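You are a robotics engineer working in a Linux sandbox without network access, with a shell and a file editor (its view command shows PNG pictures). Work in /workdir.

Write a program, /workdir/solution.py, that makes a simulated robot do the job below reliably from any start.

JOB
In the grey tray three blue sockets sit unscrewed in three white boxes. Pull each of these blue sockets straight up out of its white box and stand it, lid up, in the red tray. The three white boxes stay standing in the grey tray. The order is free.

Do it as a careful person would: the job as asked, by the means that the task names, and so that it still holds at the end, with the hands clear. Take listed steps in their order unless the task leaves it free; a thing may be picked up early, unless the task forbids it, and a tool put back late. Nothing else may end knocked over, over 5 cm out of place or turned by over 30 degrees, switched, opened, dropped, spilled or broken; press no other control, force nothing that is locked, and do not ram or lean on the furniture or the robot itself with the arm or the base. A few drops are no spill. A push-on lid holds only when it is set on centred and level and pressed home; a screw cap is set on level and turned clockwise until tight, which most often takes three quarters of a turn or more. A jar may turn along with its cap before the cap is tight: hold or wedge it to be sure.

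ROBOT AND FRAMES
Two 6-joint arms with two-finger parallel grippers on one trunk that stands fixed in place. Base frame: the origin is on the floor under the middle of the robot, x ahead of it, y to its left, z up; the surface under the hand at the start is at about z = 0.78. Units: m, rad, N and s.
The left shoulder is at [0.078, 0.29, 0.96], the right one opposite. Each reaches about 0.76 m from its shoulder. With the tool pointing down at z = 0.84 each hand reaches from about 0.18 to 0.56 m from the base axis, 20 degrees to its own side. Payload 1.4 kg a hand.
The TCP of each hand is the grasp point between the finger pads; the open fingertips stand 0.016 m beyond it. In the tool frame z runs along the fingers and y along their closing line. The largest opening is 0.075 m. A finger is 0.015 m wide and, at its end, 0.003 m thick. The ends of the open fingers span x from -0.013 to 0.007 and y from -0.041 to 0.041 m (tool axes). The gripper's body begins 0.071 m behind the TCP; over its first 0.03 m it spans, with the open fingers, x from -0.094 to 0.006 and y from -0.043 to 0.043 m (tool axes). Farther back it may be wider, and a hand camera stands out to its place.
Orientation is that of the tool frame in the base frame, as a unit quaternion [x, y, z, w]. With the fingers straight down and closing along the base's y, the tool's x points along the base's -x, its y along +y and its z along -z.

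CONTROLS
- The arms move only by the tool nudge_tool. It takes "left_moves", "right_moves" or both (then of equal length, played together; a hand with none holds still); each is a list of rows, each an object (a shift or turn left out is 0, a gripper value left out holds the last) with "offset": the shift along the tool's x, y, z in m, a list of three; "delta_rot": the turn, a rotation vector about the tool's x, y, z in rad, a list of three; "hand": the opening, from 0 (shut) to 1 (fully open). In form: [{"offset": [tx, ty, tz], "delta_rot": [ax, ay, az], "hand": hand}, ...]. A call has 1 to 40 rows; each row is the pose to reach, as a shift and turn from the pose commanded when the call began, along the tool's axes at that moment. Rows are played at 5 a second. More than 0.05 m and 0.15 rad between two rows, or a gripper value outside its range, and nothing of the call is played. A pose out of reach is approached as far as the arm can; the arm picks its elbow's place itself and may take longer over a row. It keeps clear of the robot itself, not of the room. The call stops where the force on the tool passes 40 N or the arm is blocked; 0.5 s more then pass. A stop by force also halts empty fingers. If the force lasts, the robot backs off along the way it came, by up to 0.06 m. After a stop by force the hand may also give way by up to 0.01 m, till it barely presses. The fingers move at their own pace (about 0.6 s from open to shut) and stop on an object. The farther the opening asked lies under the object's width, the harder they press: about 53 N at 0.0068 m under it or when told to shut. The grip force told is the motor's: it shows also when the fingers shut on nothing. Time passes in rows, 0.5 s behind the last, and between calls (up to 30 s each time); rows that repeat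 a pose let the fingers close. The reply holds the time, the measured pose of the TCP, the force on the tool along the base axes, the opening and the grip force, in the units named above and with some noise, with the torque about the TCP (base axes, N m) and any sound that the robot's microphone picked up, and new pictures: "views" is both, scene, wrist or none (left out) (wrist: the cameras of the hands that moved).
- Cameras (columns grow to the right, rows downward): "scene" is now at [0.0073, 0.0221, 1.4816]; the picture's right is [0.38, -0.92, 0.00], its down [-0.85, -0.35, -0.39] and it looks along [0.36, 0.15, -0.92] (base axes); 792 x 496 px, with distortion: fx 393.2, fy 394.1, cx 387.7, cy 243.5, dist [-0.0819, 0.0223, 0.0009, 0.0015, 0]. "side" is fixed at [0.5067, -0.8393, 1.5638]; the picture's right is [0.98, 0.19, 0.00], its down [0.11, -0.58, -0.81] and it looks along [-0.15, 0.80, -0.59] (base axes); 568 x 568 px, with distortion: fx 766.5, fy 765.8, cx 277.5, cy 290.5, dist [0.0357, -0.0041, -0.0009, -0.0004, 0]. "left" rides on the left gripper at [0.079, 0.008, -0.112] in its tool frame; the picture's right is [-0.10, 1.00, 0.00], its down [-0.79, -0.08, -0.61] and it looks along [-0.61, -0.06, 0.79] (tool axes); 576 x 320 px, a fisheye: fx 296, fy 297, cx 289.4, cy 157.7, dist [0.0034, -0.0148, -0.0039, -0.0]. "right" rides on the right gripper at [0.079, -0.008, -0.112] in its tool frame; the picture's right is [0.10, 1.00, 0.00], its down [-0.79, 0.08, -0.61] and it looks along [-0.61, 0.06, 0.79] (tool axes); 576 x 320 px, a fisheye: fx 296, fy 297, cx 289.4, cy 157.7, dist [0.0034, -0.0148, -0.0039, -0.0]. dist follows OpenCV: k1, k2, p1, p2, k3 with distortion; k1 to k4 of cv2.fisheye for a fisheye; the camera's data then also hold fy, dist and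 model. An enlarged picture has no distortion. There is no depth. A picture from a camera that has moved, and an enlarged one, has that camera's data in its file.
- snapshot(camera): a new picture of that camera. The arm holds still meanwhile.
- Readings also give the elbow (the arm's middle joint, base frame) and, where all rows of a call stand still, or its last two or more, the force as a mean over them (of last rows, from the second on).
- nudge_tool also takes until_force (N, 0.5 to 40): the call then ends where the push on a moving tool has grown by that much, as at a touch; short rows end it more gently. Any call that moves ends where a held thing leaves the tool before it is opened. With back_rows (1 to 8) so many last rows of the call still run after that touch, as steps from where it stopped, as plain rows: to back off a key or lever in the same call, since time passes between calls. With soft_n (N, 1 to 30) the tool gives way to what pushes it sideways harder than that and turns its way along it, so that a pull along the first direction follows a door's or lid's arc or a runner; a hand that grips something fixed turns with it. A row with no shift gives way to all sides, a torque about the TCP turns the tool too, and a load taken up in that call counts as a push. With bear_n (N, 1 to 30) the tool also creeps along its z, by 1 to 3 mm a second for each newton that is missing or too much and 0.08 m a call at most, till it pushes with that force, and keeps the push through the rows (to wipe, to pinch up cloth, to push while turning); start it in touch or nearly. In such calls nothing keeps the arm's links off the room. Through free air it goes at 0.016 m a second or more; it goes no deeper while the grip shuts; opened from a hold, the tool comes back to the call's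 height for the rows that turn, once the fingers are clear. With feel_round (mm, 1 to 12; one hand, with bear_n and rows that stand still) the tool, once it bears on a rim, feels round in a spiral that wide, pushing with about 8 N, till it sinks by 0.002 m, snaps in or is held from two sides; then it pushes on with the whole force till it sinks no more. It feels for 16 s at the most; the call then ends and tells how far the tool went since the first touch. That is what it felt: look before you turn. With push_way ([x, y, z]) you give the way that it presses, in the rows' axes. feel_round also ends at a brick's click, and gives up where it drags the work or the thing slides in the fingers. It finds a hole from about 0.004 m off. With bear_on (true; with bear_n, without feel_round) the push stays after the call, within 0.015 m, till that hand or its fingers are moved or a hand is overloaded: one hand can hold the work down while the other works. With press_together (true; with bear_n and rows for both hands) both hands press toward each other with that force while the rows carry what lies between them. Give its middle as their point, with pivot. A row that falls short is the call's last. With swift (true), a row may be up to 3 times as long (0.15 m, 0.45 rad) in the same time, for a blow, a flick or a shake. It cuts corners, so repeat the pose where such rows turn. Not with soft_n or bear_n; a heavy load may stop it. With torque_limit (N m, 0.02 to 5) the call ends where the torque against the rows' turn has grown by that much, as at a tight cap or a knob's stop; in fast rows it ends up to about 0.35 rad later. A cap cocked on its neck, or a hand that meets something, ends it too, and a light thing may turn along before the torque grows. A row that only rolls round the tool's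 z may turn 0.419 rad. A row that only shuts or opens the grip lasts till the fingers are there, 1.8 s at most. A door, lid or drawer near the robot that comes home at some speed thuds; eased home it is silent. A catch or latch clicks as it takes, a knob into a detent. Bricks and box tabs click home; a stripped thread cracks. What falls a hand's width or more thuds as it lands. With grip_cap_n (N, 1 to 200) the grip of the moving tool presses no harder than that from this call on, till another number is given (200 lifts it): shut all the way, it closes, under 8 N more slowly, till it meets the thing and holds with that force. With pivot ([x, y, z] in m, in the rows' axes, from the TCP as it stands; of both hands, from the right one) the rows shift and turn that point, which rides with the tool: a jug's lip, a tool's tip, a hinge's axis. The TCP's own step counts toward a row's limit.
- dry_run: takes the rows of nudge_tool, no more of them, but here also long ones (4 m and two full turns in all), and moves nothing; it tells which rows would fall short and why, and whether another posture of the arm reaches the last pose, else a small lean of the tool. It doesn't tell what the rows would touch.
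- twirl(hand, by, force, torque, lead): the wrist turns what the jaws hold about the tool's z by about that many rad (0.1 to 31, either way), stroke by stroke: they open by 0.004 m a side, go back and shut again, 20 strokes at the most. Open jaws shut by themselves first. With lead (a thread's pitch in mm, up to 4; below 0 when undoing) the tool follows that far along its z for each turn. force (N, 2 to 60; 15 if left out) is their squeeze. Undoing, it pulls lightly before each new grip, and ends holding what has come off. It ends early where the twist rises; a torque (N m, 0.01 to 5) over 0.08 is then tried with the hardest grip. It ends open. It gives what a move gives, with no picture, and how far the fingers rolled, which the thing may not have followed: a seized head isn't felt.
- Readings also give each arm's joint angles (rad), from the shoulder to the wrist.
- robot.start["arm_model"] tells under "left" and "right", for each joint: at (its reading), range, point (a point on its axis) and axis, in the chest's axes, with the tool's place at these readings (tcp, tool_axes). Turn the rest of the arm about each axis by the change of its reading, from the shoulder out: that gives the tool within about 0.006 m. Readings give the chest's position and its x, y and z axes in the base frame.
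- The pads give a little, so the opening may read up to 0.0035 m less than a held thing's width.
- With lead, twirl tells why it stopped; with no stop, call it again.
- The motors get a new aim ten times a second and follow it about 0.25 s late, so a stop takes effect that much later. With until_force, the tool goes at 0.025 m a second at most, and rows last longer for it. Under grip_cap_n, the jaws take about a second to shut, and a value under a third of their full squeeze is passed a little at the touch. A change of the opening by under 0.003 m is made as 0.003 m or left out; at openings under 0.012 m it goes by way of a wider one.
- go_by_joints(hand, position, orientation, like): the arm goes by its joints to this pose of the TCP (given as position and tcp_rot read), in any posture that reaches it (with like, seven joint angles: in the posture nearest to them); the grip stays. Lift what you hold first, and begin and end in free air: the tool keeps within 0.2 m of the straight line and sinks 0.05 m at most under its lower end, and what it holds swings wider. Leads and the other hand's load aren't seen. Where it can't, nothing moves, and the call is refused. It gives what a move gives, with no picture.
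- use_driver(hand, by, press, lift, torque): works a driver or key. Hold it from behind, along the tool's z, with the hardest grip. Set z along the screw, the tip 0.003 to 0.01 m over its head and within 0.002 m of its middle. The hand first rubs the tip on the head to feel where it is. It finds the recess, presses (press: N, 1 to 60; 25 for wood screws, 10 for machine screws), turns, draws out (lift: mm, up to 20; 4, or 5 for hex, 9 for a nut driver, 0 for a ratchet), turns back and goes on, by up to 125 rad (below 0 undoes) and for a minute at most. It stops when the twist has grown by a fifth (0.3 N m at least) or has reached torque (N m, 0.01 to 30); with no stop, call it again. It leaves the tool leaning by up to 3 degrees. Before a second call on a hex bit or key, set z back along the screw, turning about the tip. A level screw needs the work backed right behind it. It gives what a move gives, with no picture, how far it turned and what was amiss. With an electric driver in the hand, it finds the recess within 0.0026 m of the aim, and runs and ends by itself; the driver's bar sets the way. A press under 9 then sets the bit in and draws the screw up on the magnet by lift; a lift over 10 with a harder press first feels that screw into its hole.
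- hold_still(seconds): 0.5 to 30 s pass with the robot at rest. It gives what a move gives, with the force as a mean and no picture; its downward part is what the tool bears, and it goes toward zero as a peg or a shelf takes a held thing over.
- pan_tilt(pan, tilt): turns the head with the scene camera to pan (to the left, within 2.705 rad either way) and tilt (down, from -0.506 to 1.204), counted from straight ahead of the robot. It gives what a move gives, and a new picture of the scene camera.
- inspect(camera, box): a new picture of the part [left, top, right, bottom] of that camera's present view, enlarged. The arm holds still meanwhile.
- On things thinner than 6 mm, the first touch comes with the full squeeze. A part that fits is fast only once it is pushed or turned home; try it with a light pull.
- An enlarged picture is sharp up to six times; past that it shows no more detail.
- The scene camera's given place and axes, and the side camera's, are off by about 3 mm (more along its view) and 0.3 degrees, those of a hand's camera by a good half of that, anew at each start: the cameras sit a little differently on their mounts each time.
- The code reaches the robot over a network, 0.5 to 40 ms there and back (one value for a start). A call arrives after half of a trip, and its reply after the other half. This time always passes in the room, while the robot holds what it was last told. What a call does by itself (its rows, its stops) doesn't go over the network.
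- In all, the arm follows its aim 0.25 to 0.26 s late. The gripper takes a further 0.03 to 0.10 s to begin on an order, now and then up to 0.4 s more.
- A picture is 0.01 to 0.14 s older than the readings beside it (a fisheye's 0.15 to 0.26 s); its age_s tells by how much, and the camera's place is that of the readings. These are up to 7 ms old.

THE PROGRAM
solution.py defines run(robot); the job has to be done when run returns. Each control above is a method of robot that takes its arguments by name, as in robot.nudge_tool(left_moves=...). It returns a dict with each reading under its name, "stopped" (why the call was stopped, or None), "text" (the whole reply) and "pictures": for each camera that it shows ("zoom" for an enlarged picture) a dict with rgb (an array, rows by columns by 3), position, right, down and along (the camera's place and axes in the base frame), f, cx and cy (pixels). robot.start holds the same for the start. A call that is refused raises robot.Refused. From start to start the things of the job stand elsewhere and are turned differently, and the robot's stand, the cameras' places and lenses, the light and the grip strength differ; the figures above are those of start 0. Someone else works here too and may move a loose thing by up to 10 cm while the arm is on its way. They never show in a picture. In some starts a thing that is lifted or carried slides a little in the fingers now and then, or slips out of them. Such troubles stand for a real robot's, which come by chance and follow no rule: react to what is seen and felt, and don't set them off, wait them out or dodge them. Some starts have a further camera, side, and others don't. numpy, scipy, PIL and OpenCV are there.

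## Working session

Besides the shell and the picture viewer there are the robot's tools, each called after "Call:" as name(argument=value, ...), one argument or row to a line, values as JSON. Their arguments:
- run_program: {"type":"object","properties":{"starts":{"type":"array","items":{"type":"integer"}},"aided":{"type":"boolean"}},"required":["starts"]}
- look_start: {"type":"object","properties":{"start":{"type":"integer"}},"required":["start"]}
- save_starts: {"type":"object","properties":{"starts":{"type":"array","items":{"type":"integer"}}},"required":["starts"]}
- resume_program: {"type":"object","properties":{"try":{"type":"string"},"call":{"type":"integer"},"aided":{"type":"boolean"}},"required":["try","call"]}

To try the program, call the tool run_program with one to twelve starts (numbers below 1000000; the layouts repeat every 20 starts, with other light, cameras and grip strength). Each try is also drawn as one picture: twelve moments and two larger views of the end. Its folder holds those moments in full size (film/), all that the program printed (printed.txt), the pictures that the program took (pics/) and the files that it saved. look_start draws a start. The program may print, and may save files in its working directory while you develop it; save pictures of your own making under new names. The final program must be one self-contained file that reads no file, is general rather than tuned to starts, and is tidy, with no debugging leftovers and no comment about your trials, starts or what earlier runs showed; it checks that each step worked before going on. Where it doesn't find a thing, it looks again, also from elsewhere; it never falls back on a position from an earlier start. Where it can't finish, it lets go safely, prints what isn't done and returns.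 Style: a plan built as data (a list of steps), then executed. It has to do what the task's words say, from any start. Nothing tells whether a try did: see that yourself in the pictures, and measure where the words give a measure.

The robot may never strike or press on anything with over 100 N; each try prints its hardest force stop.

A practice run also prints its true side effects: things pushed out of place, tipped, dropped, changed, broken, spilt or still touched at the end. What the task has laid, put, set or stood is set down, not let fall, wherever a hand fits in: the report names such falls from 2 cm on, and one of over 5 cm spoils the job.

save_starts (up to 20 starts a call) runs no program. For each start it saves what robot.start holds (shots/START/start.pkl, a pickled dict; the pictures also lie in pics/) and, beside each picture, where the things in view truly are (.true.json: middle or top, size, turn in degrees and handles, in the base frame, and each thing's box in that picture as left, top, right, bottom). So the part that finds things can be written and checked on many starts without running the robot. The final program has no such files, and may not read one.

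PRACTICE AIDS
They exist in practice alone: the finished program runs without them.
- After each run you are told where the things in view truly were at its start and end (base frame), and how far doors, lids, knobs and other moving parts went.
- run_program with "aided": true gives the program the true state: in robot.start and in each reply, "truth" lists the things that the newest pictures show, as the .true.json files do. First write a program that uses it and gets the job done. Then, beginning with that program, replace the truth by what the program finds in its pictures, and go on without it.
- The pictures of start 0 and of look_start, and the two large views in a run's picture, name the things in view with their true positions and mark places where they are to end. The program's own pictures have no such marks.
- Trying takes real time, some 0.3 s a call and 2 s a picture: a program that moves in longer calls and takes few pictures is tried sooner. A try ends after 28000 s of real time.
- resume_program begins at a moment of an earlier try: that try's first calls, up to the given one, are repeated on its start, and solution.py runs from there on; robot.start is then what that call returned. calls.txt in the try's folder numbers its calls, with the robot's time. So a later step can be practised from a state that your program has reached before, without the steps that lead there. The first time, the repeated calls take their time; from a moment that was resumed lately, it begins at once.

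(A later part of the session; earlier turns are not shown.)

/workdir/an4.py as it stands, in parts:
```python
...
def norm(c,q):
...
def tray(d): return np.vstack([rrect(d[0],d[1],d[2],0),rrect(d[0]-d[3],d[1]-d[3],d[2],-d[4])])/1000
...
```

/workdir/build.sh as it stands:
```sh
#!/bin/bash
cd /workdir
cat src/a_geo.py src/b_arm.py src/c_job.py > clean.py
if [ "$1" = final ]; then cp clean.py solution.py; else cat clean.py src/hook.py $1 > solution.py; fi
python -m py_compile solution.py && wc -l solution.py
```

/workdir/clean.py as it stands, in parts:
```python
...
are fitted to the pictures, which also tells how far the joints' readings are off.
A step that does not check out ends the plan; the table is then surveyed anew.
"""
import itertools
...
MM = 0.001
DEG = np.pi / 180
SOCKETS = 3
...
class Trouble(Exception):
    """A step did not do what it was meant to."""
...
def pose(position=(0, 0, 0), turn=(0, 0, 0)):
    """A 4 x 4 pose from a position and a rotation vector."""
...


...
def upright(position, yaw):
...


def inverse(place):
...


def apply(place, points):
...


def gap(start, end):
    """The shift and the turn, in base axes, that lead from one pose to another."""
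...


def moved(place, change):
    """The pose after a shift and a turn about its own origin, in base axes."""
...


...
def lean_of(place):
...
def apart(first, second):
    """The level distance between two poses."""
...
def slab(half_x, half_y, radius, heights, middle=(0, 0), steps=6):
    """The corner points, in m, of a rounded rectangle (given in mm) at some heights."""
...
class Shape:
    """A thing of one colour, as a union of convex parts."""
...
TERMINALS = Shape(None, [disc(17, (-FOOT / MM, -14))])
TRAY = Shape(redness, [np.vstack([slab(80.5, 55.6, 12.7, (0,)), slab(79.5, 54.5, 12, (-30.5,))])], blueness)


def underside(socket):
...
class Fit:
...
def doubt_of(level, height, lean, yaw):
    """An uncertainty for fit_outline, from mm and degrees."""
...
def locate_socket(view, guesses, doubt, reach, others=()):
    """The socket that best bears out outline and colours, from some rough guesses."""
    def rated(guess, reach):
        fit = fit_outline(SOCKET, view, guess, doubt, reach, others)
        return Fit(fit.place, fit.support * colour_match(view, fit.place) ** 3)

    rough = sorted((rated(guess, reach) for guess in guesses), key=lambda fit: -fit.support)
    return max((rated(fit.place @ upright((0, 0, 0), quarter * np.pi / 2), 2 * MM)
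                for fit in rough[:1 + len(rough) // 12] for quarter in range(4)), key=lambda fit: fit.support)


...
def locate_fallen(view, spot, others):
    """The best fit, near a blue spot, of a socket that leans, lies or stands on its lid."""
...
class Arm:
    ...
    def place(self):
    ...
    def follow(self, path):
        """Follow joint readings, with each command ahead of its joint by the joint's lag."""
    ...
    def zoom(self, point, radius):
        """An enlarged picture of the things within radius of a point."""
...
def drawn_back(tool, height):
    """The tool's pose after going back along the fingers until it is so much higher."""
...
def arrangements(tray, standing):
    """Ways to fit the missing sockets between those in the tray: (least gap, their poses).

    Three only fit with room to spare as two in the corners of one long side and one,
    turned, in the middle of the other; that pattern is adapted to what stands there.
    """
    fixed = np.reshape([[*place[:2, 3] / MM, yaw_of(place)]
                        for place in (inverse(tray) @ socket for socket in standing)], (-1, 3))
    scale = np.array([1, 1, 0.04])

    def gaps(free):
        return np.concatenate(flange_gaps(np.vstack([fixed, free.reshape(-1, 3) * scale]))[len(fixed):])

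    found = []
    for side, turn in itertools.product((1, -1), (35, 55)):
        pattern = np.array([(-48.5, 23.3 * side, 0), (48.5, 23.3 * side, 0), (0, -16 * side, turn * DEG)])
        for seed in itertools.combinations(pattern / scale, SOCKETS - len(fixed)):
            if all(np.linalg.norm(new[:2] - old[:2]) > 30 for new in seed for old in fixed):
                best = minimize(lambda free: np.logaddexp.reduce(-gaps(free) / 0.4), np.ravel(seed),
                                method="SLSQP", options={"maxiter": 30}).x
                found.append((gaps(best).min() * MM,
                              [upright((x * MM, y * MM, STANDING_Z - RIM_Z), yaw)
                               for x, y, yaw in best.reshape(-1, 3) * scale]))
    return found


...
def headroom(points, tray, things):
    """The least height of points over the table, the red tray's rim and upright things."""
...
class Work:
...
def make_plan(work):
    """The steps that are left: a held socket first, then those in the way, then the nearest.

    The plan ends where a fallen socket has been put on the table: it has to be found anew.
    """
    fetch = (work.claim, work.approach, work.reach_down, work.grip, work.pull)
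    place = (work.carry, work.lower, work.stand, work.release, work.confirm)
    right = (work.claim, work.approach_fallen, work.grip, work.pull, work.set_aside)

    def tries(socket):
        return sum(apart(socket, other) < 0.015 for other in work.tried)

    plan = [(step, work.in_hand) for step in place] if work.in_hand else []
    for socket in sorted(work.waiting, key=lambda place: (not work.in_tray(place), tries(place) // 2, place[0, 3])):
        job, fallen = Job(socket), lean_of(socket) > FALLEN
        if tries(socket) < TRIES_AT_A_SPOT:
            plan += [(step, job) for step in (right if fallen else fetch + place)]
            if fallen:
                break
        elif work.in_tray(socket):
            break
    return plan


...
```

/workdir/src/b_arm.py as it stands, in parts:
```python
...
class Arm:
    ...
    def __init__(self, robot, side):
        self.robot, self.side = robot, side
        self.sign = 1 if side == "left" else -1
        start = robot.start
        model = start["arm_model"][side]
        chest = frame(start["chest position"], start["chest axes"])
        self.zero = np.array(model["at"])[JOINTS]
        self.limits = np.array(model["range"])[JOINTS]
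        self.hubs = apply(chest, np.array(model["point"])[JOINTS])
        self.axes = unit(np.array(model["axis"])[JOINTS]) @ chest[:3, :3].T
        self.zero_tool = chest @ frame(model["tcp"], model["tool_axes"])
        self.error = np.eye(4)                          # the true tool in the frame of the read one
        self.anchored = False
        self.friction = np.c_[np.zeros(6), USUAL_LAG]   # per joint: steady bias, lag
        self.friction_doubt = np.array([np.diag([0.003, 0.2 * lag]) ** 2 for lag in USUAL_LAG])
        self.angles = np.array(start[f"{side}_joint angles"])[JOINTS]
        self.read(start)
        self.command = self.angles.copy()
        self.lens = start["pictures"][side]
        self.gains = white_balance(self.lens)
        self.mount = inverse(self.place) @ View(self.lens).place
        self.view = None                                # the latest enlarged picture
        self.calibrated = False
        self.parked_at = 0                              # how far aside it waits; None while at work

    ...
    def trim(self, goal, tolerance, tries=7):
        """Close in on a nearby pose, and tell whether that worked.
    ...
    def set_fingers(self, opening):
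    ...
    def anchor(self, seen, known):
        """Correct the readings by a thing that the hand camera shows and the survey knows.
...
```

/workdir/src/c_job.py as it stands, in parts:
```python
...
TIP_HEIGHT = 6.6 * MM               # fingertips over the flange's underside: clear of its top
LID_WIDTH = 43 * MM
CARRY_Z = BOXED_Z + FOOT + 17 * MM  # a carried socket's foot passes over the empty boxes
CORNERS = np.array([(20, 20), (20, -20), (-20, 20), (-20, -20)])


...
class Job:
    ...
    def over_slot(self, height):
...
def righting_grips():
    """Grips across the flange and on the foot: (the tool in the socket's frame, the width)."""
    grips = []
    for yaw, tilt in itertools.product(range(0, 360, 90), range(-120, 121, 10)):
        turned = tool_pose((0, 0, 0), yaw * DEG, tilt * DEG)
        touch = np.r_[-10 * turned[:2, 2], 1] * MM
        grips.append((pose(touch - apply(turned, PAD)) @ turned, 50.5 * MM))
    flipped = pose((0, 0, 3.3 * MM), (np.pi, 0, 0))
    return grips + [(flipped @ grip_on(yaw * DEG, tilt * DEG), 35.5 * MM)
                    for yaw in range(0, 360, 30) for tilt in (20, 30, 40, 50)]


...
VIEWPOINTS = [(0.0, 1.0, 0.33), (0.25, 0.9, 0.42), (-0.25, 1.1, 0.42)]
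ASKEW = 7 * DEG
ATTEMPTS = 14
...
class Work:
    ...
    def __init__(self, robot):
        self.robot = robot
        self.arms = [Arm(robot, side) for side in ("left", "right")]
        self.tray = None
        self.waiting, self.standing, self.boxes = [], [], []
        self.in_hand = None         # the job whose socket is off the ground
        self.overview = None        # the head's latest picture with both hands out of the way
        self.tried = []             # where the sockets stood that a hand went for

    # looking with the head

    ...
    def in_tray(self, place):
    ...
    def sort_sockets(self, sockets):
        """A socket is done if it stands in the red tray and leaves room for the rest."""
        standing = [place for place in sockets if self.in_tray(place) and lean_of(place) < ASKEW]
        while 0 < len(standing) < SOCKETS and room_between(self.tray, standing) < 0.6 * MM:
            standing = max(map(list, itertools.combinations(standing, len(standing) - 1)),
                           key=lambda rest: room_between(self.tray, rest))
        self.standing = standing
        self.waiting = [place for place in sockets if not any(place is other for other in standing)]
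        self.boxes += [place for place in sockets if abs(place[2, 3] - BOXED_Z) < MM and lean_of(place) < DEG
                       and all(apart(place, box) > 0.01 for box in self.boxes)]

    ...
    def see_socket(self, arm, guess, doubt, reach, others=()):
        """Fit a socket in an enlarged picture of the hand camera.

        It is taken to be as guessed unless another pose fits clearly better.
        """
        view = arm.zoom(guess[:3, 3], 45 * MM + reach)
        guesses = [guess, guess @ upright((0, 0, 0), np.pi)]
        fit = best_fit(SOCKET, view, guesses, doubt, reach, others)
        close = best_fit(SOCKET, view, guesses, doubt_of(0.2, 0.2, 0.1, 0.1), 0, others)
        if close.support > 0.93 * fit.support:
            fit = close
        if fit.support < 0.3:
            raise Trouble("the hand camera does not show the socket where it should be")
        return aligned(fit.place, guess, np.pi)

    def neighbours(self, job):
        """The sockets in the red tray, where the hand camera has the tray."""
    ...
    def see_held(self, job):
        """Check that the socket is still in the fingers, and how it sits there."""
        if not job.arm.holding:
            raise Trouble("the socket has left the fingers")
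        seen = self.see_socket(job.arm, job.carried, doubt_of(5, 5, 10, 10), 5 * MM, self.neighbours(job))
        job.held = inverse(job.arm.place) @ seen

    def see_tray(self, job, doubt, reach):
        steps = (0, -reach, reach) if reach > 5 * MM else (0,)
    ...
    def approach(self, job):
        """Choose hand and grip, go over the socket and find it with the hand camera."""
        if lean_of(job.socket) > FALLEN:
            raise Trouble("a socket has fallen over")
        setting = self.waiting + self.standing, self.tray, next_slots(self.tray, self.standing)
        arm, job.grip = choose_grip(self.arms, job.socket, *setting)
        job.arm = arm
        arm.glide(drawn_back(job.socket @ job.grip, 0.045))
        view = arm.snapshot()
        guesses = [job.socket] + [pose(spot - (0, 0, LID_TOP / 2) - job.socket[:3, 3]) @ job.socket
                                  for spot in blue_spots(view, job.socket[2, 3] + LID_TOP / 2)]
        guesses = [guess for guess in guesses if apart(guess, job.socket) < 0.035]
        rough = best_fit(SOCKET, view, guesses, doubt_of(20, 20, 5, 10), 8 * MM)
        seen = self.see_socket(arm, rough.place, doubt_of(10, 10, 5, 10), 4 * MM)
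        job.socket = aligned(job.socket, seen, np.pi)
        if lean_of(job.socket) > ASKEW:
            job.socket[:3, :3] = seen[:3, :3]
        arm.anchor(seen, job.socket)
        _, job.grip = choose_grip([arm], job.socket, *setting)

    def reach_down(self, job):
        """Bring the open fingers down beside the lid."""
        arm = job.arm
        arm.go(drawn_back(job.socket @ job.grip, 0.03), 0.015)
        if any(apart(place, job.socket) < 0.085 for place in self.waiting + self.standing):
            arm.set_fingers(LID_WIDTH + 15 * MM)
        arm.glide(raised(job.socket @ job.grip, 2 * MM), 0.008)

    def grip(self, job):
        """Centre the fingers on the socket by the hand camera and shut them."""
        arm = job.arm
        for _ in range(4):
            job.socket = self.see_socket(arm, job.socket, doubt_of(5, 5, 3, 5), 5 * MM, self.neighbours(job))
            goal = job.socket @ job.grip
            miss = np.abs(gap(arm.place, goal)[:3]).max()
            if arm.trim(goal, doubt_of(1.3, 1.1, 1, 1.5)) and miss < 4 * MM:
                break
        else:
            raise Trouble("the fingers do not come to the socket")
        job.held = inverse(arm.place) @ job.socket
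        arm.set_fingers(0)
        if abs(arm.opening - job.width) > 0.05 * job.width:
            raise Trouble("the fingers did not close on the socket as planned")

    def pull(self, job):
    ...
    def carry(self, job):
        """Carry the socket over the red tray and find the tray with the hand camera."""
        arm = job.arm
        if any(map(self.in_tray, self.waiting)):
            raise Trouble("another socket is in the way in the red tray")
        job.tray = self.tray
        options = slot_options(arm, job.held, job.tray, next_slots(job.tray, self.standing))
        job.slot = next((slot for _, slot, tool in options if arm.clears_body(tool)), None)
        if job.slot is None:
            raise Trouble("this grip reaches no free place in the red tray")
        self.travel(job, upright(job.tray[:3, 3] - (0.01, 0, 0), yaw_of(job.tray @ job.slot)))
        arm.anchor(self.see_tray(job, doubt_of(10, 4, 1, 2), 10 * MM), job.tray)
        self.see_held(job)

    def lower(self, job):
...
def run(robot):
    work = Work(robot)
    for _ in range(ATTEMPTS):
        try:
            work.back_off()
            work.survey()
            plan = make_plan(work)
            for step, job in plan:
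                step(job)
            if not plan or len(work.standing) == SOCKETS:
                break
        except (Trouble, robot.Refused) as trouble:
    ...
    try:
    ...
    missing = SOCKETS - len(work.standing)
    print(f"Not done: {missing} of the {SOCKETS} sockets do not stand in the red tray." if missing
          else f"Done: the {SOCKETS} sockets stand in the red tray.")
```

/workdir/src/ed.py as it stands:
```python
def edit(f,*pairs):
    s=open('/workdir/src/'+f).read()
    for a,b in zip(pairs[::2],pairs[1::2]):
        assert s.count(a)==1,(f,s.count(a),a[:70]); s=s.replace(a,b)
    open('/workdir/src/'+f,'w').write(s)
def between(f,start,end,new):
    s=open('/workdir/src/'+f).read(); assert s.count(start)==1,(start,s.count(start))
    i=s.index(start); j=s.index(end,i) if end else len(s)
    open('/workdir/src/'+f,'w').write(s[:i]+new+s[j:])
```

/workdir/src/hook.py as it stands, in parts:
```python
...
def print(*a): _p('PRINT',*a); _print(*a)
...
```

```bash
cd /workdir; python - <<'E'
import glob,re,numpy as np
R=[];N=[]
for f in glob.glob('runs/01[1246]_*/trace.txt'):
    step='';last=None
    for l in open(f):
        if l[0]!=' ':
            if step=='STAND' and last is not None: R.append(last)
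            step=l.split()[0]; last=None
        if l.startswith(('  glide','  trim')): last=[float(x) for x in re.findall(r'-?\d+\.\d+',l)][:6]
        if l.startswith('  anchor'): N.append(np.linalg.norm([float(x) for x in re.findall(r'-?\d+\.\d+',l)][9:12]))
print(len(R),np.abs(R).max(0),np.percentile(np.abs(R),95,axis=0)); print(np.percentile(N,[5,50,95,100]))
E
cd src; python - <<'E'
from ed import *
edit('c_job.py',
'''    def grip(self, job):
        """Centre the fingers on the socket by the hand camera and shut them."""
        arm = job.arm
        for _ in range(4):
            job.socket = self.see_socket(arm, job.socket, doubt_of(5, 5, 3, 5), 5 * MM, self.neighbours(job))
            goal = job.socket @ job.grip
            miss = np.abs(gap(arm.place, goal)[:3]).max()
            if arm.trim(goal, doubt_of(1.3, 1.1, 1, 1.5)) and miss < 4 * MM:
                break
        else:
            raise Trouble("the fingers do not come to the socket")
        job.held = inverse(arm.place) @ job.socket
        arm.set_fingers(0)
        if abs(arm.opening - job.width) > 0.05 * job.width:
            raise Trouble("the fingers did not close on the socket as planned")
''','''    def centre(self, job):
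        """Centre the open fingers on the socket by the hand camera."""
        arm, doubt = job.arm, doubt_of(5, 5, 3, 5)
        for _ in range(4):
            job.socket = self.see_socket(arm, job.socket, doubt, 5 * MM, self.neighbours(job))
            goal = job.socket @ job.grip
            miss = np.abs(gap(arm.place, goal)[:3]).max()
            if arm.trim(goal, doubt_of(1.3, 1.1, 1, 1.5)) and miss < 4 * MM:
                return
        raise Trouble("the fingers do not come to the socket")

    def grip(self, job):
        """Shut the fingers on the socket and check the grip by its width.

        Fingers that catch the flange under the lid reach deeper than the camera tells.
        """
        arm = job.arm
        for retries in (2, 1, 0):
            self.centre(job)
            job.held = inverse(arm.place) @ job.socket
            arm.set_fingers(0)
            if abs(arm.opening - job.width) < 0.05 * job.width:
                return
            if not (retries and job.width == LID_WIDTH < arm.opening < FLANGE_WIDTH + MM):
                raise Trouble("the fingers did not close on the socket as planned")
            arm.set_fingers(LID_WIDTH + 15 * MM)
            arm.mount = pose((0, 0, -1.3 * MM)) @ arm.mount
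''',
'''LID_WIDTH = 43 * MM
''','''LID_WIDTH = 43 * MM
FLANGE_WIDTH = 50.5 * MM
FOOT_WIDTH = 35.5 * MM
''',
'@ turned, 50.5 * MM))','@ turned, FLANGE_WIDTH))',
'tilt * DEG), 35.5 * MM)','tilt * DEG), FOOT_WIDTH)',
'''        if fit.support < 0.3:
            raise Trouble("the hand camera does not show the socket where''','''        if fit.support < (0.3 if lean_of(guess) < 90 * DEG else 0.12):     # the foot may hide the blue
            raise Trouble("the hand camera does not show the socket where''',
'ASKEW = 7 * DEG','ASKEW = 5 * DEG',
'''        self.tried = []             # where the sockets stood that a hand went for
''','''        self.tried = []             # where the sockets stood that a hand went for
        self.filled = []            # the slots in which a hand has stood a socket
''',
'''        """A socket is done if it stands in the red tray and leaves room for the rest."""
        standing = [place for place in sockets if self.in_tray(place) and lean_of(place) < ASKEW]
''','''        """A socket is done if it stands where it was set down and leaves room for the rest."""
        standing = [place for place in sockets if self.in_tray(place) and lean_of(place) < ASKEW
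                    and any(apart(place, self.tray @ slot) < 0.02 for slot in self.filled)]
''',
'''        if lean_of(job.socket) > ASKEW:
            job.socket[:3, :3] = seen[:3, :3]
''','''        if lean_of(job.socket) > ASKEW or (arm.levelled and lean_of(seen) > ASKEW):
            job.socket[:3, :3] = seen[:3, :3]
''',
'''        arm.anchor(self.see_tray(job, doubt_of(10, 4, 1, 2), 10 * MM), job.tray)
''','''        arm.anchor(self.see_tray(job, doubt_of(10, 4, 1, 2), 10 * MM), job.tray)
        arm.levelled = True
''',
'''            raise Trouble("the socket has left the fingers")

    def release''','''            raise Trouble("the socket has left the fingers")
        if np.abs(gap(arm.place, job.over_slot(0))[:3]).max() > 5 * MM:
            raise Trouble("the socket does not come down into its place")

    def release''',
'''        arm = job.arm
        for retries in (2, 1, 0):
            before = job.carried
''','''        arm = job.arm
        self.filled.append(job.slot)
        for retries in (2, 1, 0):
            before = job.carried
''',
'''sockets do not stand in the red tray." if missing''','''sockets were not stood in the red tray." if missing''')
edit('b_arm.py',
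'''        self.anchored = False
        self.friction =''','''        self.anchored = False                           # whether that error has been measured
        self.levelled = False                           # whether the red tray has borne out its tilt
        self.friction =''')
E
cd ..; ./build.sh; awk 'length>110{print FILENAME":"FNR": "length": "$0}' src/[abc]_*.py
```

```text
70 [1.2 1.1 2.2 0.4 0.4 0.4] [0.9   0.855 1.355 0.3   0.3   0.2  ]
[1.56595354 3.35855925 5.29246937 6.21128006]
1439 solution.py
src/a_geo.py:412: 111:     fit = max((locate_socket(view, guesses, doubt_of(20, 12, lean, 25), 8 * MM, others) for lean in (0.7, 25)),
src/b_arm.py:213: 111:             self.follow(np.linspace(self.angles, self.angles + step, 2 + int(np.abs(step).sum() / 0.08))[1:39])
src/c_job.py:199: 113:              ((-94, 43, -101), (6, 43, -101)), ((-94, 43, -71), (-94, 0, -71)), ((60, 20, -90), (100, 20, -120))]
src/c_job.py:236: 111:         room = min(headroom(apply(drawn_back(tool, up), points), tray, things) for up in (0, 0.01, 0.02, 0.04))
src/c_job.py:332: 120:             if len(found) + bool(self.in_hand) < SOCKETS and all(apart(pose(spot), fit.place) > 0.035 for fit in found):
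src/c_job.py:562: 113:         guesses = [moved(job.socket, np.r_[0, 0, 0, x, y, 0] * 25 * DEG) for x in (-1, 0, 1) for y in (-1, 0, 1)]
src/c_job.py:563: 115:         fit = locate_socket(arm.zoom(job.socket[:3, 3], 0.075), guesses, doubt_of(20, 15, 20, 20), 12 * MM, others)
src/c_job.py:639: 116:     for socket in sorted(work.waiting, key=lambda place: (not work.in_tray(place), tries(place) // 2, place[0, 3])):
```

```bash
cd /workdir/src; python - <<'E'
from ed import *
edit('a_geo.py',
'''    fit = max((locate_socket(view, guesses, doubt_of(20, 12, lean, 25), 8 * MM, others) for lean in (0.7, 25)),
              key=lambda fit: fit.support)
''','''    fits = [locate_socket(view, guesses, doubt_of(20, 12, lean, 25), 8 * MM, others) for lean in (0.7, 25)]
    fit = max(fits, key=lambda fit: fit.support)
''',
'''    return max((rated(fit.place @ upright((0, 0, 0), quarter * np.pi / 2), 2 * MM)
                for fit in rough[:1 + len(rough) // 12] for quarter in range(4)), key=lambda fit: fit.support)
''','''    fine = [rated(fit.place @ upright((0, 0, 0), quarter * np.pi / 2), 2 * MM)
            for fit in rough[:1 + len(rough) // 12] for quarter in range(4)]
    return max(fine, key=lambda fit: fit.support)
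''',
'''A step that does not check out ends the plan; the table is then surveyed anew.
''','''A step that does not check out ends the plan; the table is then surveyed anew, and a
socket that has fallen over is first stood up on the table.
''',
'''TRAY = Shape(redness, [np.vstack([slab(80.5, 55.6, 12.7, (0,)), slab(79.5, 54.5, 12, (-30.5,))])], blueness)
''','''TRAY = Shape(redness, [np.vstack([slab(80.5, 55.6, 12.7, (0,)), slab(79.5, 54.5, 12, (-30.5,))])],
             hidden_by=blueness)
''')
edit('b_arm.py',
'''            self.follow(np.linspace(self.angles, self.angles + step, 2 + int(np.abs(step).sum() / 0.08))[1:39])
''','''            rows = 2 + int(np.abs(step).sum() / 0.08)
            self.follow(np.linspace(self.angles, self.angles + step, rows)[1:39])
''')
edit('c_job.py',
'''             ((-94, 43, -101), (6, 43, -101)), ((-94, 43, -71), (-94, 0, -71)), ((60, 20, -90), (100, 20, -120))]
''','''             ((-94, 43, -101), (6, 43, -101)), ((-94, 43, -71), (-94, 0, -71)),
             ((60, 20, -90), (100, 20, -120))]
''',
'''        room = min(headroom(apply(drawn_back(tool, up), points), tray, things) for up in (0, 0.01, 0.02, 0.04))
''','''        way = np.vstack([apply(drawn_back(tool, up), points) for up in (0, 0.01, 0.02, 0.04)])
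        room = headroom(way, tray, things)
''',
'''            if len(found) + bool(self.in_hand) < SOCKETS and all(apart(pose(spot), fit.place) > 0.035 for fit in found):
                add(locate_fallen(view, spot, [fit.place for fit in found]))
        return found[:SOCKETS - bool(self.in_hand)]
''','''            if len(found) < sought and all(apart(pose(spot), fit.place) > 0.035 for fit in found):
                add(locate_fallen(view, spot, [fit.place for fit in found]))
        return found[:sought]
''',
'''        found = []

        def add(fit):''','''        found, sought = [], SOCKETS - bool(self.in_hand)

        def add(fit):''',
'''        guesses = [moved(job.socket, np.r_[0, 0, 0, x, y, 0] * 25 * DEG) for x in (-1, 0, 1) for y in (-1, 0, 1)]
        fit = locate_socket(arm.zoom(job.socket[:3, 3], 0.075), guesses, doubt_of(20, 15, 20, 20), 12 * MM, others)
''','''        view = arm.zoom(job.socket[:3, 3], 0.075)
        guesses = [moved(job.socket, np.r_[0, 0, 0, x, y, 0] * DEG)
                   for x, y in itertools.product((-25, 0, 25), repeat=2)]
        fit = locate_socket(view, guesses, doubt_of(20, 15, 20, 20), 12 * MM, others)
''',
'''    plan = [(step, work.in_hand) for step in place] if work.in_hand else []
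    for socket in sorted(work.waiting, key=lambda place: (not work.in_tray(place), tries(place) // 2, place[0, 3])):
''','''    def rank(socket):
        return not work.in_tray(socket), tries(socket) // 2, socket[0, 3]

    plan = [(step, work.in_hand) for step in place] if work.in_hand else []
    for socket in sorted(work.waiting, key=rank):
''')
E
cd ..; ./build.sh src/x2.py; awk 'length>110{print FILENAME":"FNR": "length": "$0}' src/[abc]_*.py; python -m pyflakes clean.py 2>&1 | head
```

```text
1476 solution.py
python3.13: No module named pyflakes
```

Call:
run_program(
  starts=[122,143,146,149,155],
)

```text
start 122: the program ran to its end; ended at 459 s after 247 calls; force stops 0; side effects: none; picture: runs/018_start122/film.png
truly, at the start (base frame, m): lidded socket middle [0.439, 0.094, 0.819], turned -90.0 degrees; red reject tray top [0.318, 0.041, 0.783], turned 93.0 degrees; lidded socket middle [0.516, 0.013, 0.819], turned -90.0 degrees; lidded socket middle [0.516, 0.167, 0.819], turned -90.0 degrees; socket lid middle [0.437, 0.094, 0.836], turned to -0.0 degrees (shut 0.0, open 115.0); socket lid middle [0.514, 0.167, 0.836], turned to -0.0 degrees (shut 0.0, open 115.0); socket box middle [0.438, 0.09, 0.804], turned -90.0 degrees; red reject tray middle [0.318, 0.041, 0.795], turned 93.0 degrees; socket box middle [0.515, 0.165, 0.804], turned -90.0 degrees; grey parts tray middle [0.48, 0.09, 0.787], turned -90.0 degrees; socket lid middle [0.514, 0.013, 0.836], turned to -0.0 degrees (shut 0.0, open 115.0); socket box middle [0.515, 0.015, 0.804], turned -90.0 degrees; cross-head screwdriver middle [0.57, 0.434, 0.792], turned -96.0 degrees; gasket carton front flap middle [0.678, 0.373, 0.858], turned to 8.0 degrees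 (shut -90.0, open 8.0); gasket carton right flap middle [0.715, 0.301, 0.855], turned to 0.0 degrees (shut -90.0, open 0.0); parts scale tare button middle [0.539, -0.32, 0.799], slid to -0.0 (shut 0.0, open 0.002)
truly, at the end (base frame, m): lidded socket middle [0.345, -0.006, 0.801], turned -87.0 degrees; red reject tray top [0.318, 0.041, 0.783], turned 94.0 degrees; lidded socket middle [0.338, 0.091, 0.801], turned -87.0 degrees; lidded socket middle [0.301, 0.041, 0.801], turned -116.0 degrees; socket lid middle [0.336, 0.091, 0.818], turned to -0.0 degrees (shut 0.0, open 115.0); parts scale tare button middle [0.539, -0.32, 0.799], slid to -0.0 (shut 0.0, open 0.002); socket lid middle [0.299, 0.042, 0.818], turned to -0.0 degrees (shut 0.0, open 115.0); cross-head screwdriver middle [0.57, 0.434, 0.792], turned -96.0 degrees; socket box middle [0.444, 0.086, 0.804], turned -91.0 degrees; socket box middle [0.523, 0.157, 0.804], turned -92.0 degrees; red reject tray middle [0.318, 0.041, 0.795], turned 94.0 degrees; socket lid middle [0.343, -0.006, 0.818], turned to -0.0 degrees (shut 0.0, open 115.0); grey parts tray middle [0.487, 0.082, 0.787], turned -92.0 degrees; parts scale middle [0.625, -0.265, 0.789], turned -90.0 degrees; bin for finished sockets middle [0.63, -0.455, 0.842], turned -90.0 degrees; gasket carton front flap middle [0.678, 0.373, 0.858], turned to 8.0 degrees (shut -90.0, open 8.0)
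truly, parts that move: socket lid turns from 0 (shut) to 115 (open) degrees: -0 at the start, -0 to -0 on the way, -0 at the end; socket lid turns from 0 (shut) to 115 (open) degrees: -0 at the start, -0 to -0 on the way, -0 at the end; socket lid turns from 0 (shut) to 115 (open) degrees: -0 at the start, -0 to -0 on the way, -0 at the end; gasket carton front flap turns from -90 (shut) to 8 (open) degrees: 8 at the start, 8 to 8 on the way, 8 at the end; gasket carton right flap turns from -90 (shut) to 0 (open) degrees: 0 at the start, 0 to 0 on the way, 0 at the end; parts scale tare button slides from 0 (shut) to 2 (open) mm: -0 at the start, -0 to -0 on the way, -0 at the end; socket lid turns from 0 (shut) to 115 (open) degrees: -0 at the start, -0 to -0 on the way, -0 at the end; socket lid turns from 0 (shut) to 115 (open) degrees: -0 at the start, -0 to -0 on the way, -0 at the end
Looking again: injected slip.
Done: the 3 sockets stand in the red tray.

start 143: the program ran to its end; ended at 295 s after 158 calls; force stops 0; side effects: socket tipped; socket was dropped, not set down; lidded socket was let fall 4 cm into its place; picture: runs/018_start143/film.png
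truly, at the start (base frame, m): lidded socket middle [0.439, -0.006, 0.819], turned -90.0 degrees; red reject tray top [0.303, -0.047, 0.783], turned -73.0 degrees; lidded socket middle [0.516, -0.087, 0.819], turned -90.0 degrees; lidded socket middle [0.516, 0.067, 0.819], turned -90.0 degrees; socket lid middle [0.437, -0.006, 0.836], turned to -0.0 degrees (shut 0.0, open 115.0); socket box middle [0.438, -0.01, 0.804], turned -90.0 degrees; socket lid middle [0.514, 0.067, 0.836], turned to -0.0 degrees (shut 0.0, open 115.0); red reject tray middle [0.303, -0.047, 0.795], turned -73.0 degrees; socket lid middle [0.514, -0.087, 0.836], turned to -0.0 degrees (shut 0.0, open 115.0); socket box middle [0.515, 0.065, 0.804], turned -90.0 degrees; grey parts tray middle [0.48, -0.01, 0.787], turned -90.0 degrees; socket box middle [0.515, -0.085, 0.804], turned -90.0 degrees; parts scale tare button middle [0.539, -0.42, 0.799], slid to -0.0 (shut 0.0, open 0.002); cross-head screwdriver middle [0.57, 0.334, 0.792], turned -96.0 degrees; parts scale middle [0.625, -0.365, 0.789], turned -90.0 degrees; gasket carton front flap middle [0.678, 0.273, 0.858], turned to 8.0 degrees (shut -90.0, open 8.0)
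truly, at the end (base frame, m): lidded socket middle [0.382, -0.042, 0.807], turned 10.0 degrees; red reject tray top [0.301, -0.048, 0.783], turned -73.0 degrees; lidded socket middle [0.339, -0.089, 0.801], turned -73.0 degrees; lidded socket middle [0.31, 0.005, 0.801], turned -74.0 degrees; socket lid middle [0.337, -0.089, 0.818], turned to -0.0 degrees (shut 0.0, open 115.0); parts scale tare button middle [0.539, -0.42, 0.799], slid to -0.0 (shut 0.0, open 0.002); red reject tray middle [0.301, -0.048, 0.795], turned -73.0 degrees; socket lid middle [0.367, -0.045, 0.8], turned to -0.0 degrees (shut 0.0, open 115.0); cross-head screwdriver middle [0.57, 0.334, 0.792], turned -96.0 degrees; socket lid middle [0.308, 0.004, 0.818], turned to -0.0 degrees (shut 0.0, open 115.0); socket box middle [0.515, -0.085, 0.804], turned -90.0 degrees; parts scale middle [0.625, -0.365, 0.789], turned -90.0 degrees; socket box middle [0.438, -0.01, 0.804], turned -90.0 degrees; socket box middle [0.515, 0.065, 0.804], turned -90.0 degrees; socket lid middle [0.601, 0.462, 0.805], turned to -0.0 degrees (shut 0.0, open 115.0); lidded socket middle [0.599, 0.479, 0.805], turned -105.0 degrees
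truly, parts that move: socket lid turns from 0 (shut) to 115 (open) degrees: -0 at the start, -0 to -0 on the way, -0 at the end; socket lid turns from 0 (shut) to 115 (open) degrees: -0 at the start, -0 to -0 on the way, -0 at the end; socket lid turns from 0 (shut) to 115 (open) degrees: -0 at the start, -0 to -0 on the way, -0 at the end; parts scale tare button slides from 0 (shut) to 2 (open) mm: -0 at the start, -0 to -0 on the way, -0 at the end; gasket carton front flap turns from -90 (shut) to 8 (open) degrees: 8 at the start, 8 to 8 on the way, 8 at the end; socket lid turns from 0 (shut) to 115 (open) degrees: -0 at the start, -0 to -0 on the way, -0 at the end; gasket carton right flap turns from -90 (shut) to 0 (open) degrees: 0 at the start, 0 to 0 on the way, 0 at the end; socket lid turns from 0 (shut) to 115 (open) degrees: -0 at the start, -0 to -0 on the way, -0 at the end
Looking again: injected slip.
Looking again: something is no longer where the survey showed it.
Looking again: something is no longer where the survey showed it.
Looking again: something is no longer where the survey showed it.
Looking again: something is no longer where the survey showed it.
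Not done: 1 of the 3 sockets were not stood in the red tray.

start 146: the program ran to its end; ended at 204 s after 144 calls; force stops 0; side effects: socket was dropped, not set down; lidded socket was let fall 5 cm into its place; picture: runs/018_start146/film.png
truly, at the start (base frame, m): lidded socket middle [0.439, 0.044, 0.819], turned -90.0 degrees; red reject tray top [0.314, 0.116, 0.783], turned 86.0 degrees; lidded socket middle [0.516, -0.037, 0.819], turned -90.0 degrees; lidded socket middle [0.516, 0.117, 0.819], turned -90.0 degrees; red reject tray middle [0.314, 0.116, 0.795], turned 86.0 degrees; socket lid middle [0.437, 0.044, 0.836], turned to -0.0 degrees (shut 0.0, open 115.0); socket lid middle [0.514, 0.117, 0.836], turned to -0.0 degrees (shut 0.0, open 115.0); socket box middle [0.438, 0.04, 0.804], turned -90.0 degrees; socket box middle [0.515, 0.115, 0.804], turned -90.0 degrees; socket lid middle [0.514, -0.037, 0.836], turned to -0.0 degrees (shut 0.0, open 115.0); socket box middle [0.515, -0.035, 0.804], turned -90.0 degrees; grey parts tray middle [0.48, 0.04, 0.787], turned -90.0 degrees; cross-head screwdriver middle [0.57, 0.384, 0.792], turned -96.0 degrees; gasket carton front flap middle [0.678, 0.323, 0.858], turned to 8.0 degrees (shut -90.0, open 8.0); gasket carton right flap middle [0.715, 0.251, 0.855], turned to 0.0 degrees (shut -90.0, open 0.0); socket lid middle [0.601, 0.512, 0.805], turned to -0.0 degrees (shut 0.0, open 115.0)
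truly, at the end (base frame, m): lidded socket middle [0.341, 0.163, 0.801], turned -95.0 degrees; red reject tray top [0.313, 0.116, 0.783], turned 86.0 degrees; lidded socket middle [0.297, 0.118, 0.801], turned -63.0 degrees; lidded socket middle [0.333, 0.066, 0.801], turned -94.0 degrees; socket lid middle [0.339, 0.164, 0.818], turned to -0.0 degrees (shut 0.0, open 115.0); socket lid middle [0.296, 0.117, 0.818], turned to -0.0 degrees (shut 0.0, open 115.0); red reject tray middle [0.313, 0.116, 0.795], turned 86.0 degrees; socket lid middle [0.331, 0.066, 0.818], turned to -0.0 degrees (shut 0.0, open 115.0); parts scale tare button middle [0.539, -0.37, 0.799], slid to -0.0 (shut 0.0, open 0.002); cross-head screwdriver middle [0.57, 0.384, 0.792], turned -96.0 degrees; socket box middle [0.515, 0.115, 0.804], turned -90.0 degrees; socket box middle [0.438, 0.04, 0.804], turned -90.0 degrees; parts scale middle [0.625, -0.315, 0.789], turned -90.0 degrees; grey parts tray middle [0.48, 0.04, 0.787], turned -90.0 degrees; socket box middle [0.515, -0.035, 0.804], turned -90.0 degrees; socket lid middle [0.601, 0.512, 0.805], turned to -0.0 degrees (shut 0.0, open 115.0)
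truly, parts that move: socket lid turns from 0 (shut) to 115 (open) degrees: -0 at the start, -0 to -0 on the way, -0 at the end; socket lid turns from 0 (shut) to 115 (open) degrees: -0 at the start, -0 to -0 on the way, -0 at the end; socket lid turns from 0 (shut) to 115 (open) degrees: -0 at the start, -0 to -0 on the way, -0 at the end; gasket carton front flap turns from -90 (shut) to 8 (open) degrees: 8 at the start, 8 to 8 on the way, 8 at the end; gasket carton right flap turns from -90 (shut) to 0 (open) degrees: 0 at the start, 0 to 0 on the way, 0 at the end; socket lid turns from 0 (shut) to 115 (open) degrees: -0 at the start, -0 to -0 on the way, -0 at the end; parts scale tare button slides from 0 (shut) to 2 (open) mm: -0 at the start, -0 to -0 on the way, -0 at the end; socket lid turns from 0 (shut) to 115 (open) degrees: -0 at the start, -0 to -0 on the way, -0 at the end
Looking again: injected slip.
Done: the 3 sockets stand in the red tray.

start 149: the program ran to its end; ended at 212 s after 134 calls; force stops 0; side effects: none; picture: runs/018_start149/film.png
truly, at the start (base frame, m): lidded socket middle [0.489, -0.006, 0.819], turned -90.0 degrees; red reject tray top [0.355, 0.03, 0.783], turned -77.0 degrees; lidded socket middle [0.566, -0.087, 0.819], turned -90.0 degrees; lidded socket middle [0.566, 0.067, 0.819], turned -90.0 degrees; red reject tray middle [0.355, 0.03, 0.795], turned -77.0 degrees; socket lid middle [0.487, -0.006, 0.836], turned to -0.0 degrees (shut 0.0, open 115.0); socket box middle [0.488, -0.01, 0.804], turned -90.0 degrees; socket lid middle [0.564, -0.087, 0.836], turned to -0.0 degrees (shut 0.0, open 115.0); socket lid middle [0.564, 0.067, 0.836], turned to -0.0 degrees (shut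 0.0, open 115.0); socket box middle [0.565, -0.085, 0.804], turned -90.0 degrees; socket box middle [0.565, 0.065, 0.804], turned -90.0 degrees; grey parts tray middle [0.53, -0.01, 0.787], turned -90.0 degrees; cross-head screwdriver middle [0.62, 0.334, 0.792], turned -96.0 degrees; parts scale tare button middle [0.589, -0.42, 0.799], slid to -0.0 (shut 0.0, open 0.002)
truly, at the end (base frame, m): lidded socket middle [0.389, -0.014, 0.801], turned -75.0 degrees; red reject tray top [0.355, 0.03, 0.783], turned -77.0 degrees; lidded socket middle [0.367, 0.082, 0.801], turned -77.0 degrees; lidded socket middle [0.339, 0.027, 0.801], turned -111.0 degrees; socket lid middle [0.365, 0.081, 0.818], turned to -0.0 degrees (shut 0.0, open 115.0); socket lid middle [0.337, 0.028, 0.818], turned to -0.0 degrees (shut 0.0, open 115.0); red reject tray middle [0.355, 0.03, 0.795], turned -77.0 degrees; socket lid middle [0.387, -0.014, 0.818], turned to -0.0 degrees (shut 0.0, open 115.0); parts scale tare button middle [0.589, -0.42, 0.799], slid to -0.0 (shut 0.0, open 0.002); cross-head screwdriver middle [0.62, 0.334, 0.792], turned -96.0 degrees; socket box middle [0.565, -0.085, 0.804], turned -90.0 degrees; socket box middle [0.492, -0.01, 0.804], turned -89.0 degrees; socket box middle [0.565, 0.065, 0.804], turned -90.0 degrees; socket lid middle [0.651, 0.462, 0.805], turned to -0.0 degrees (shut 0.0, open 115.0); parts scale middle [0.675, -0.365, 0.789], turned -90.0 degrees; lidded socket middle [0.649, 0.479, 0.805], turned -105.0 degrees
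truly, parts that move: socket lid turns from 0 (shut) to 115 (open) degrees: -0 at the start, -0 to -0 on the way, -0 at the end; socket lid turns from 0 (shut) to 115 (open) degrees: -0 at the start, -0 to -0 on the way, -0 at the end; socket lid turns from 0 (shut) to 115 (open) degrees: -0 at the start, -0 to -0 on the way, -0 at the end; parts scale tare button slides from 0 (shut) to 2 (open) mm: -0 at the start, -0 to -0 on the way, -0 at the end; socket lid turns from 0 (shut) to 115 (open) degrees: -0 at the start, -0 to -0 on the way, -0 at the end; gasket carton right flap turns from -90 (shut) to 0 (open) degrees: 0 at the start, 0 to 0 on the way, 0 at the end; gasket carton front flap turns from -90 (shut) to 8 (open) degrees: 8 at the start, 8 to 8 on the way, 8 at the end; socket lid turns from 0 (shut) to 115 (open) degrees: -0 at the start, -0 to -0 on the way, -0 at the end
Looking again: injected slip.
Done: the 3 sockets stand in the red tray.

start 155: the program ran to its end; ended at 225 s after 148 calls; force stops 0; side effects: none; picture: runs/018_start155/film.png
truly, at the start (base frame, m): lidded socket middle [0.539, 0.094, 0.819], turned -90.0 degrees; red reject tray top [0.393, 0.102, 0.783], turned -82.0 degrees; lidded socket middle [0.616, 0.013, 0.819], turned -90.0 degrees; lidded socket middle [0.616, 0.167, 0.819], turned -90.0 degrees; red reject tray middle [0.393, 0.102, 0.795], turned -82.0 degrees; socket lid middle [0.537, 0.094, 0.836], turned to -0.0 degrees (shut 0.0, open 115.0); socket box middle [0.538, 0.09, 0.804], turned -90.0 degrees; socket lid middle [0.614, 0.167, 0.836], turned to -0.0 degrees (shut 0.0, open 115.0); grey parts tray middle [0.58, 0.09, 0.787], turned -90.0 degrees; socket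 box middle [0.615, 0.165, 0.804], turned -90.0 degrees; socket lid middle [0.614, 0.013, 0.836], turned to -0.0 degrees (shut 0.0, open 115.0); socket box middle [0.615, 0.015, 0.804], turned -90.0 degrees; cross-head screwdriver middle [0.67, 0.434, 0.792], turned -96.0 degrees; parts scale tare button middle [0.639, -0.32, 0.799], slid to -0.0 (shut 0.0, open 0.002)
truly, at the end (base frame, m): lidded socket middle [0.421, 0.057, 0.801], turned -81.0 degrees; red reject tray top [0.389, 0.101, 0.783], turned -81.0 degrees; lidded socket middle [0.371, 0.1, 0.801], turned -108.0 degrees; lidded socket middle [0.404, 0.153, 0.801], turned -82.0 degrees; socket lid middle [0.402, 0.153, 0.818], turned to -0.0 degrees (shut 0.0, open 115.0); socket lid middle [0.369, 0.101, 0.818], turned to -0.0 degrees (shut 0.0, open 115.0); red reject tray middle [0.389, 0.101, 0.795], turned -81.0 degrees; socket lid middle [0.419, 0.056, 0.818], turned to -0.0 degrees (shut 0.0, open 115.0); socket box middle [0.538, 0.09, 0.804], turned -90.0 degrees; parts scale tare button middle [0.639, -0.32, 0.799], slid to -0.0 (shut 0.0, open 0.002); socket box middle [0.615, 0.165, 0.804], turned -90.0 degrees; grey parts tray middle [0.58, 0.09, 0.787], turned -90.0 degrees; cross-head screwdriver middle [0.67, 0.434, 0.792], turned -96.0 degrees
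truly, parts that move: socket lid turns from 0 (shut) to 115 (open) degrees: -0 at the start, -0 to -0 on the way, -0 at the end; socket lid turns from 0 (shut) to 115 (open) degrees: -0 at the start, -0 to -0 on the way, -0 at the end; socket lid turns from 0 (shut) to 115 (open) degrees: -0 at the start, -0 to -0 on the way, -0 at the end; parts scale tare button slides from 0 (shut) to 2 (open) mm: -0 at the start, -0 to -0 on the way, -0 at the end; gasket carton right flap turns from -90 (shut) to 0 (open) degrees: 0 at the start, 0 to 0 on the way, 0 at the end; gasket carton front flap turns from -90 (shut) to 8 (open) degrees: 8 at the start, 8 to 8 on the way, 8 at the end; socket lid turns from 0 (shut) to 115 (open) degrees: -0 at the start, -0 to -0 on the way, -0 at the end; socket lid turns from 0 (shut) to 115 (open) degrees: -0 at the start, -0 to -0 on the way, -0 at the end
Looking again: injected slip.
Done: the 3 sockets stand in the red tray.
```

```bash
cd /workdir; for s in 146 143; do echo == $s; awk '/INJECT/{p=1} p' runs/018_start$s/trace.txt | grep -E "^[A-Za-z]|anchor|INJECT|locate|righting|see_socket" | cut -c1-190 | head -42; done
```

```text
== 146
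INJECT drop {'step': 'lower' 'n': 3 'done': True 'job': 3 'when': 'lower' 'share': 0.38852993416531423} 3
PRINT Looking again: injected slip.
BACKOFF 107 True
survey tray [316.7 113.1 810 86.0] waiting [[299.6 113.7 807 26.9]] standing [[-48.8 -22.8 -3 -90.0] [49.0 -23.5 -3 -90.9]]
APPROACH call 113 
  see_socket 117 [0.89 0.76 0.8 0.66] [-0.1 0.2 0.6 -0.4 -1.3 -0.0] tip [-14.4   8.1  50.3]
  anchor [-1.3 -0.2 -1.3 -0.7 0.8 0.3] E [-3.6 8.2 5.3 -2.6 1.6 -3.7]
GRIP call 121 'left' 'tilt' 16 'yaw' 150
  see_socket 122 [0.78 0.69 0.78 0.68] [-0.4 0.7 -0.6 0.0 -0.0 -0.0] tip [-2.4  0.9 10. ]
PULL call 124 
  see_socket 126 [0.45 0.38 0.46 0.34] [0.3 -0.3 0.5 0.0 -0.0 -0.0] tip [-2.5  1.2  6.4]
CARRY call 126 
  anchor [0.2 0.9 0.0 0.2 -0.8 -0.4] E [-4.5 7.7 5.5 -2.4 2.4 -4.2]
  see_socket 130 [0.46 0.39 0.46 0.35] [-0.0 -0.0 0.0 -0.0 0.0 -0.0] tip [-2.4  1.2  6.3]
LOWER call 130 
  see_socket 134 [0.59 0.51 0.59 0.51] [-0.0 -0.0 0.1 0.0 -0.0 0.0] tip [-2.4  1.2  6.3]
STAND call 134 [-0.5 16.7 -3 -58.5]
RELEASE call 137 
  see_socket 139 [0.75 0.6 0.74 0.64] [0.6 -0.2 -0.7 -0.1 0.3 0.1] tip [-2.8  1.6  7.8]
CONFIRM call 141 
survey tray [316.0 113.3 810 86.1] waiting [] standing [[-48.8 -22.8 -3 -90.0] [49.0 -23.5 -3 -91.0] [-0.2 16.3 -3 -58.4]]
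BACKOFF 144 False
PRINT Done: the 3 sockets stand in the red tray.
calls 144 cpu 37 time [204.1]
== 143
INJECT drop {'step': 'carry' 'n': 1 'done': True 'job': 1 'when': 'carry' 'share': 0.32156186841029305} 4
PRINT Looking again: injected slip.
BACKOFF 22 True
  locate 29 0.76 [384.5 -41.1 791 -75.1 'lean113'] [-0.89 -0.24 -0.39]
  locate 29 0.83 [376.1 -40.6 808 -80.4 'lean113'] [-0.89 -0.24 -0.4 ]
survey tray [302.0 -44.2 810 106.7] waiting [[517.2 70.9 825 0.1] [516.5 -83.5 825 0.1] [375.2 -40.5 810 -80.4 'lean113']] standing []
APPROACH_FALLEN call 29 
  righting [375.2 -40.5 810 -80.4 'lean113'] [-0.89 -0.24 -0.4 ] left 0.0505 pick 10 36 [0.58 -0.09 -0.81] end 0 0 [0.0 0.0 -1.0] [460.0 340.0 805 -90.0 'lean80'] [-0.98 -0.    0.17]
  locate 33 0.52 [387.9 -63.1 821 -79.0 'lean133'] [-0.68 -0.26 -0.69]
  anchor [12.7 -22.5 10.6 0.0 0.0 0.0] E [10.0 26.1 -0.6 -0.0 -0.0 0.0]
  righting [375.2 -40.5 810 -79.0 'lean133'] [-0.68 -0.26 -0.69] left 0.0505 pick 11 55 [0.82 0.05 -0.57] end 0 0 [0.0 0.0 -1.0] [460.0 340.0 805 -90.0 'lean80'] [-0.98 -0.    0.17]
  see_socket 38 [0.58 0.66 0.02 0.07] [-10.6 0.8 8.2 2.7 -22.1 -3.7] tip [ 6.7 59.9 -7.9]
PRINT Looking again: something is no longer where the survey showed it.
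BACKOFF 38 False
  locate 44 0.78 [383.2 -40.9 794 -75.0 'lean113'] [-0.89 -0.25 -0.39]
  locate 44 0.84 [375.7 -40.6 809 -80.4 'lean113'] [-0.89 -0.24 -0.4 ]
survey tray [302.0 -44.2 810 106.7] waiting [[517.2 70.9 825 0.1] [516.5 -83.5 825 -0.0] [375.2 -40.5 810 -80.4 'lean113']] standing []
APPROACH_FALLEN call 44 
  righting [375.2 -40.5 810 -80.4 'lean113'] [-0.89 -0.24 -0.4 ] left 0.0505 pick 10 36 [0.58 -0.09 -0.81] end 0 0 [0.0 0.0 -1.0] [460.0 300.0 805 -90.0 'lean80'] [-0.98 -0.    0.17]
  locate 48 0.51 [368.0 -39.4 811 -75.0 'lean132'] [-0.69 -0.28 -0.67]
  anchor [-7.2 1.1 1.1 0.0 0.0 0.0] E [5.1 24.2 4.7 0.0 -0.0 0.0]
  righting [375.2 -40.5 810 -75.0 'lean132'] [-0.69 -0.28 -0.67] left 0.0505 pick 15 43 [0.68 0.08 -0.73] end -60 10 [-0.09 0.15 -0.98] [460.0 300.0 805 -150.0 'lean80'] [-0.49  0.85  0.17]
  see_socket 53 [0.57 0.62 0.02 0.07] [-4.4 0.1 5.0 0.1 -12.7 -4.5] tip [ 9.  54.2 -5.7]
PRINT Looking again: something is no longer where the survey showed it.
BACKOFF 53 False
  locate 59 0.76 [383.3 -40.9 794 -75.0 'lean113'] [-0.89 -0.25 -0.39]
  locate 59 0.82 [375.8 -40.6 809 -80.4 'lean113'] [-0.89 -0.24 -0.39]
survey tray [302.0 -44.2 810 106.7] waiting [[517.2 70.9 825 0.1] [516.5 -83.5 825 0.0] [375.2 -40.5 810 -80.4 'lean113']] standing []
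APPROACH call 59 
  see_socket 63 [1.15 0.98 1.12 0.93] [-0.8 0.3 1.2 -0.2 -0.5 -0.1] tip [-21.4   2.2  50.4]
  anchor [2.5 -2.2 0.2 -0.5 -0.4 -0.3] E [-0.2 0.8 2.4 2.3 0.5 -2.3]
GRIP call 66 'right' 'tilt' 19 'yaw' 180
  see_socket 67 [1.1 0.94 1.09 0.94] [-0.4 0.8 -0.6 -0.2 -0.2 0.1] tip [-3.   0.3  8.3]
PULL call 69 
  see_socket 72 [0.93 0.77 0.92 0.76] [-0.3 0.8 0.2 0.1 -0.2 -0.1] tip [-2.1  0.1  5.9]
CARRY call 72 
  anchor [-3.2 3.9 0.9 -0.5 -0.3 -0.1] E [-2.1 -4.7 3.7 1.7 0.7 -2.2]
  see_socket 76 [0.9 0.75 0.9 0.74] [-0.2 -0.1 0.4 0.0 0.0 -0.0] tip [-1.8  0.1  5.5]
LOWER call 76 
  see_socket 80 [0.84 0.72 0.84 0.7] [-0.0 -0.0 0.0 0.0 0.1 0.0] tip [-1.8  0.1  5.5]
STAND call 80 [-48.7 -23.3 -3 -89.3]
RELEASE call 83 
```

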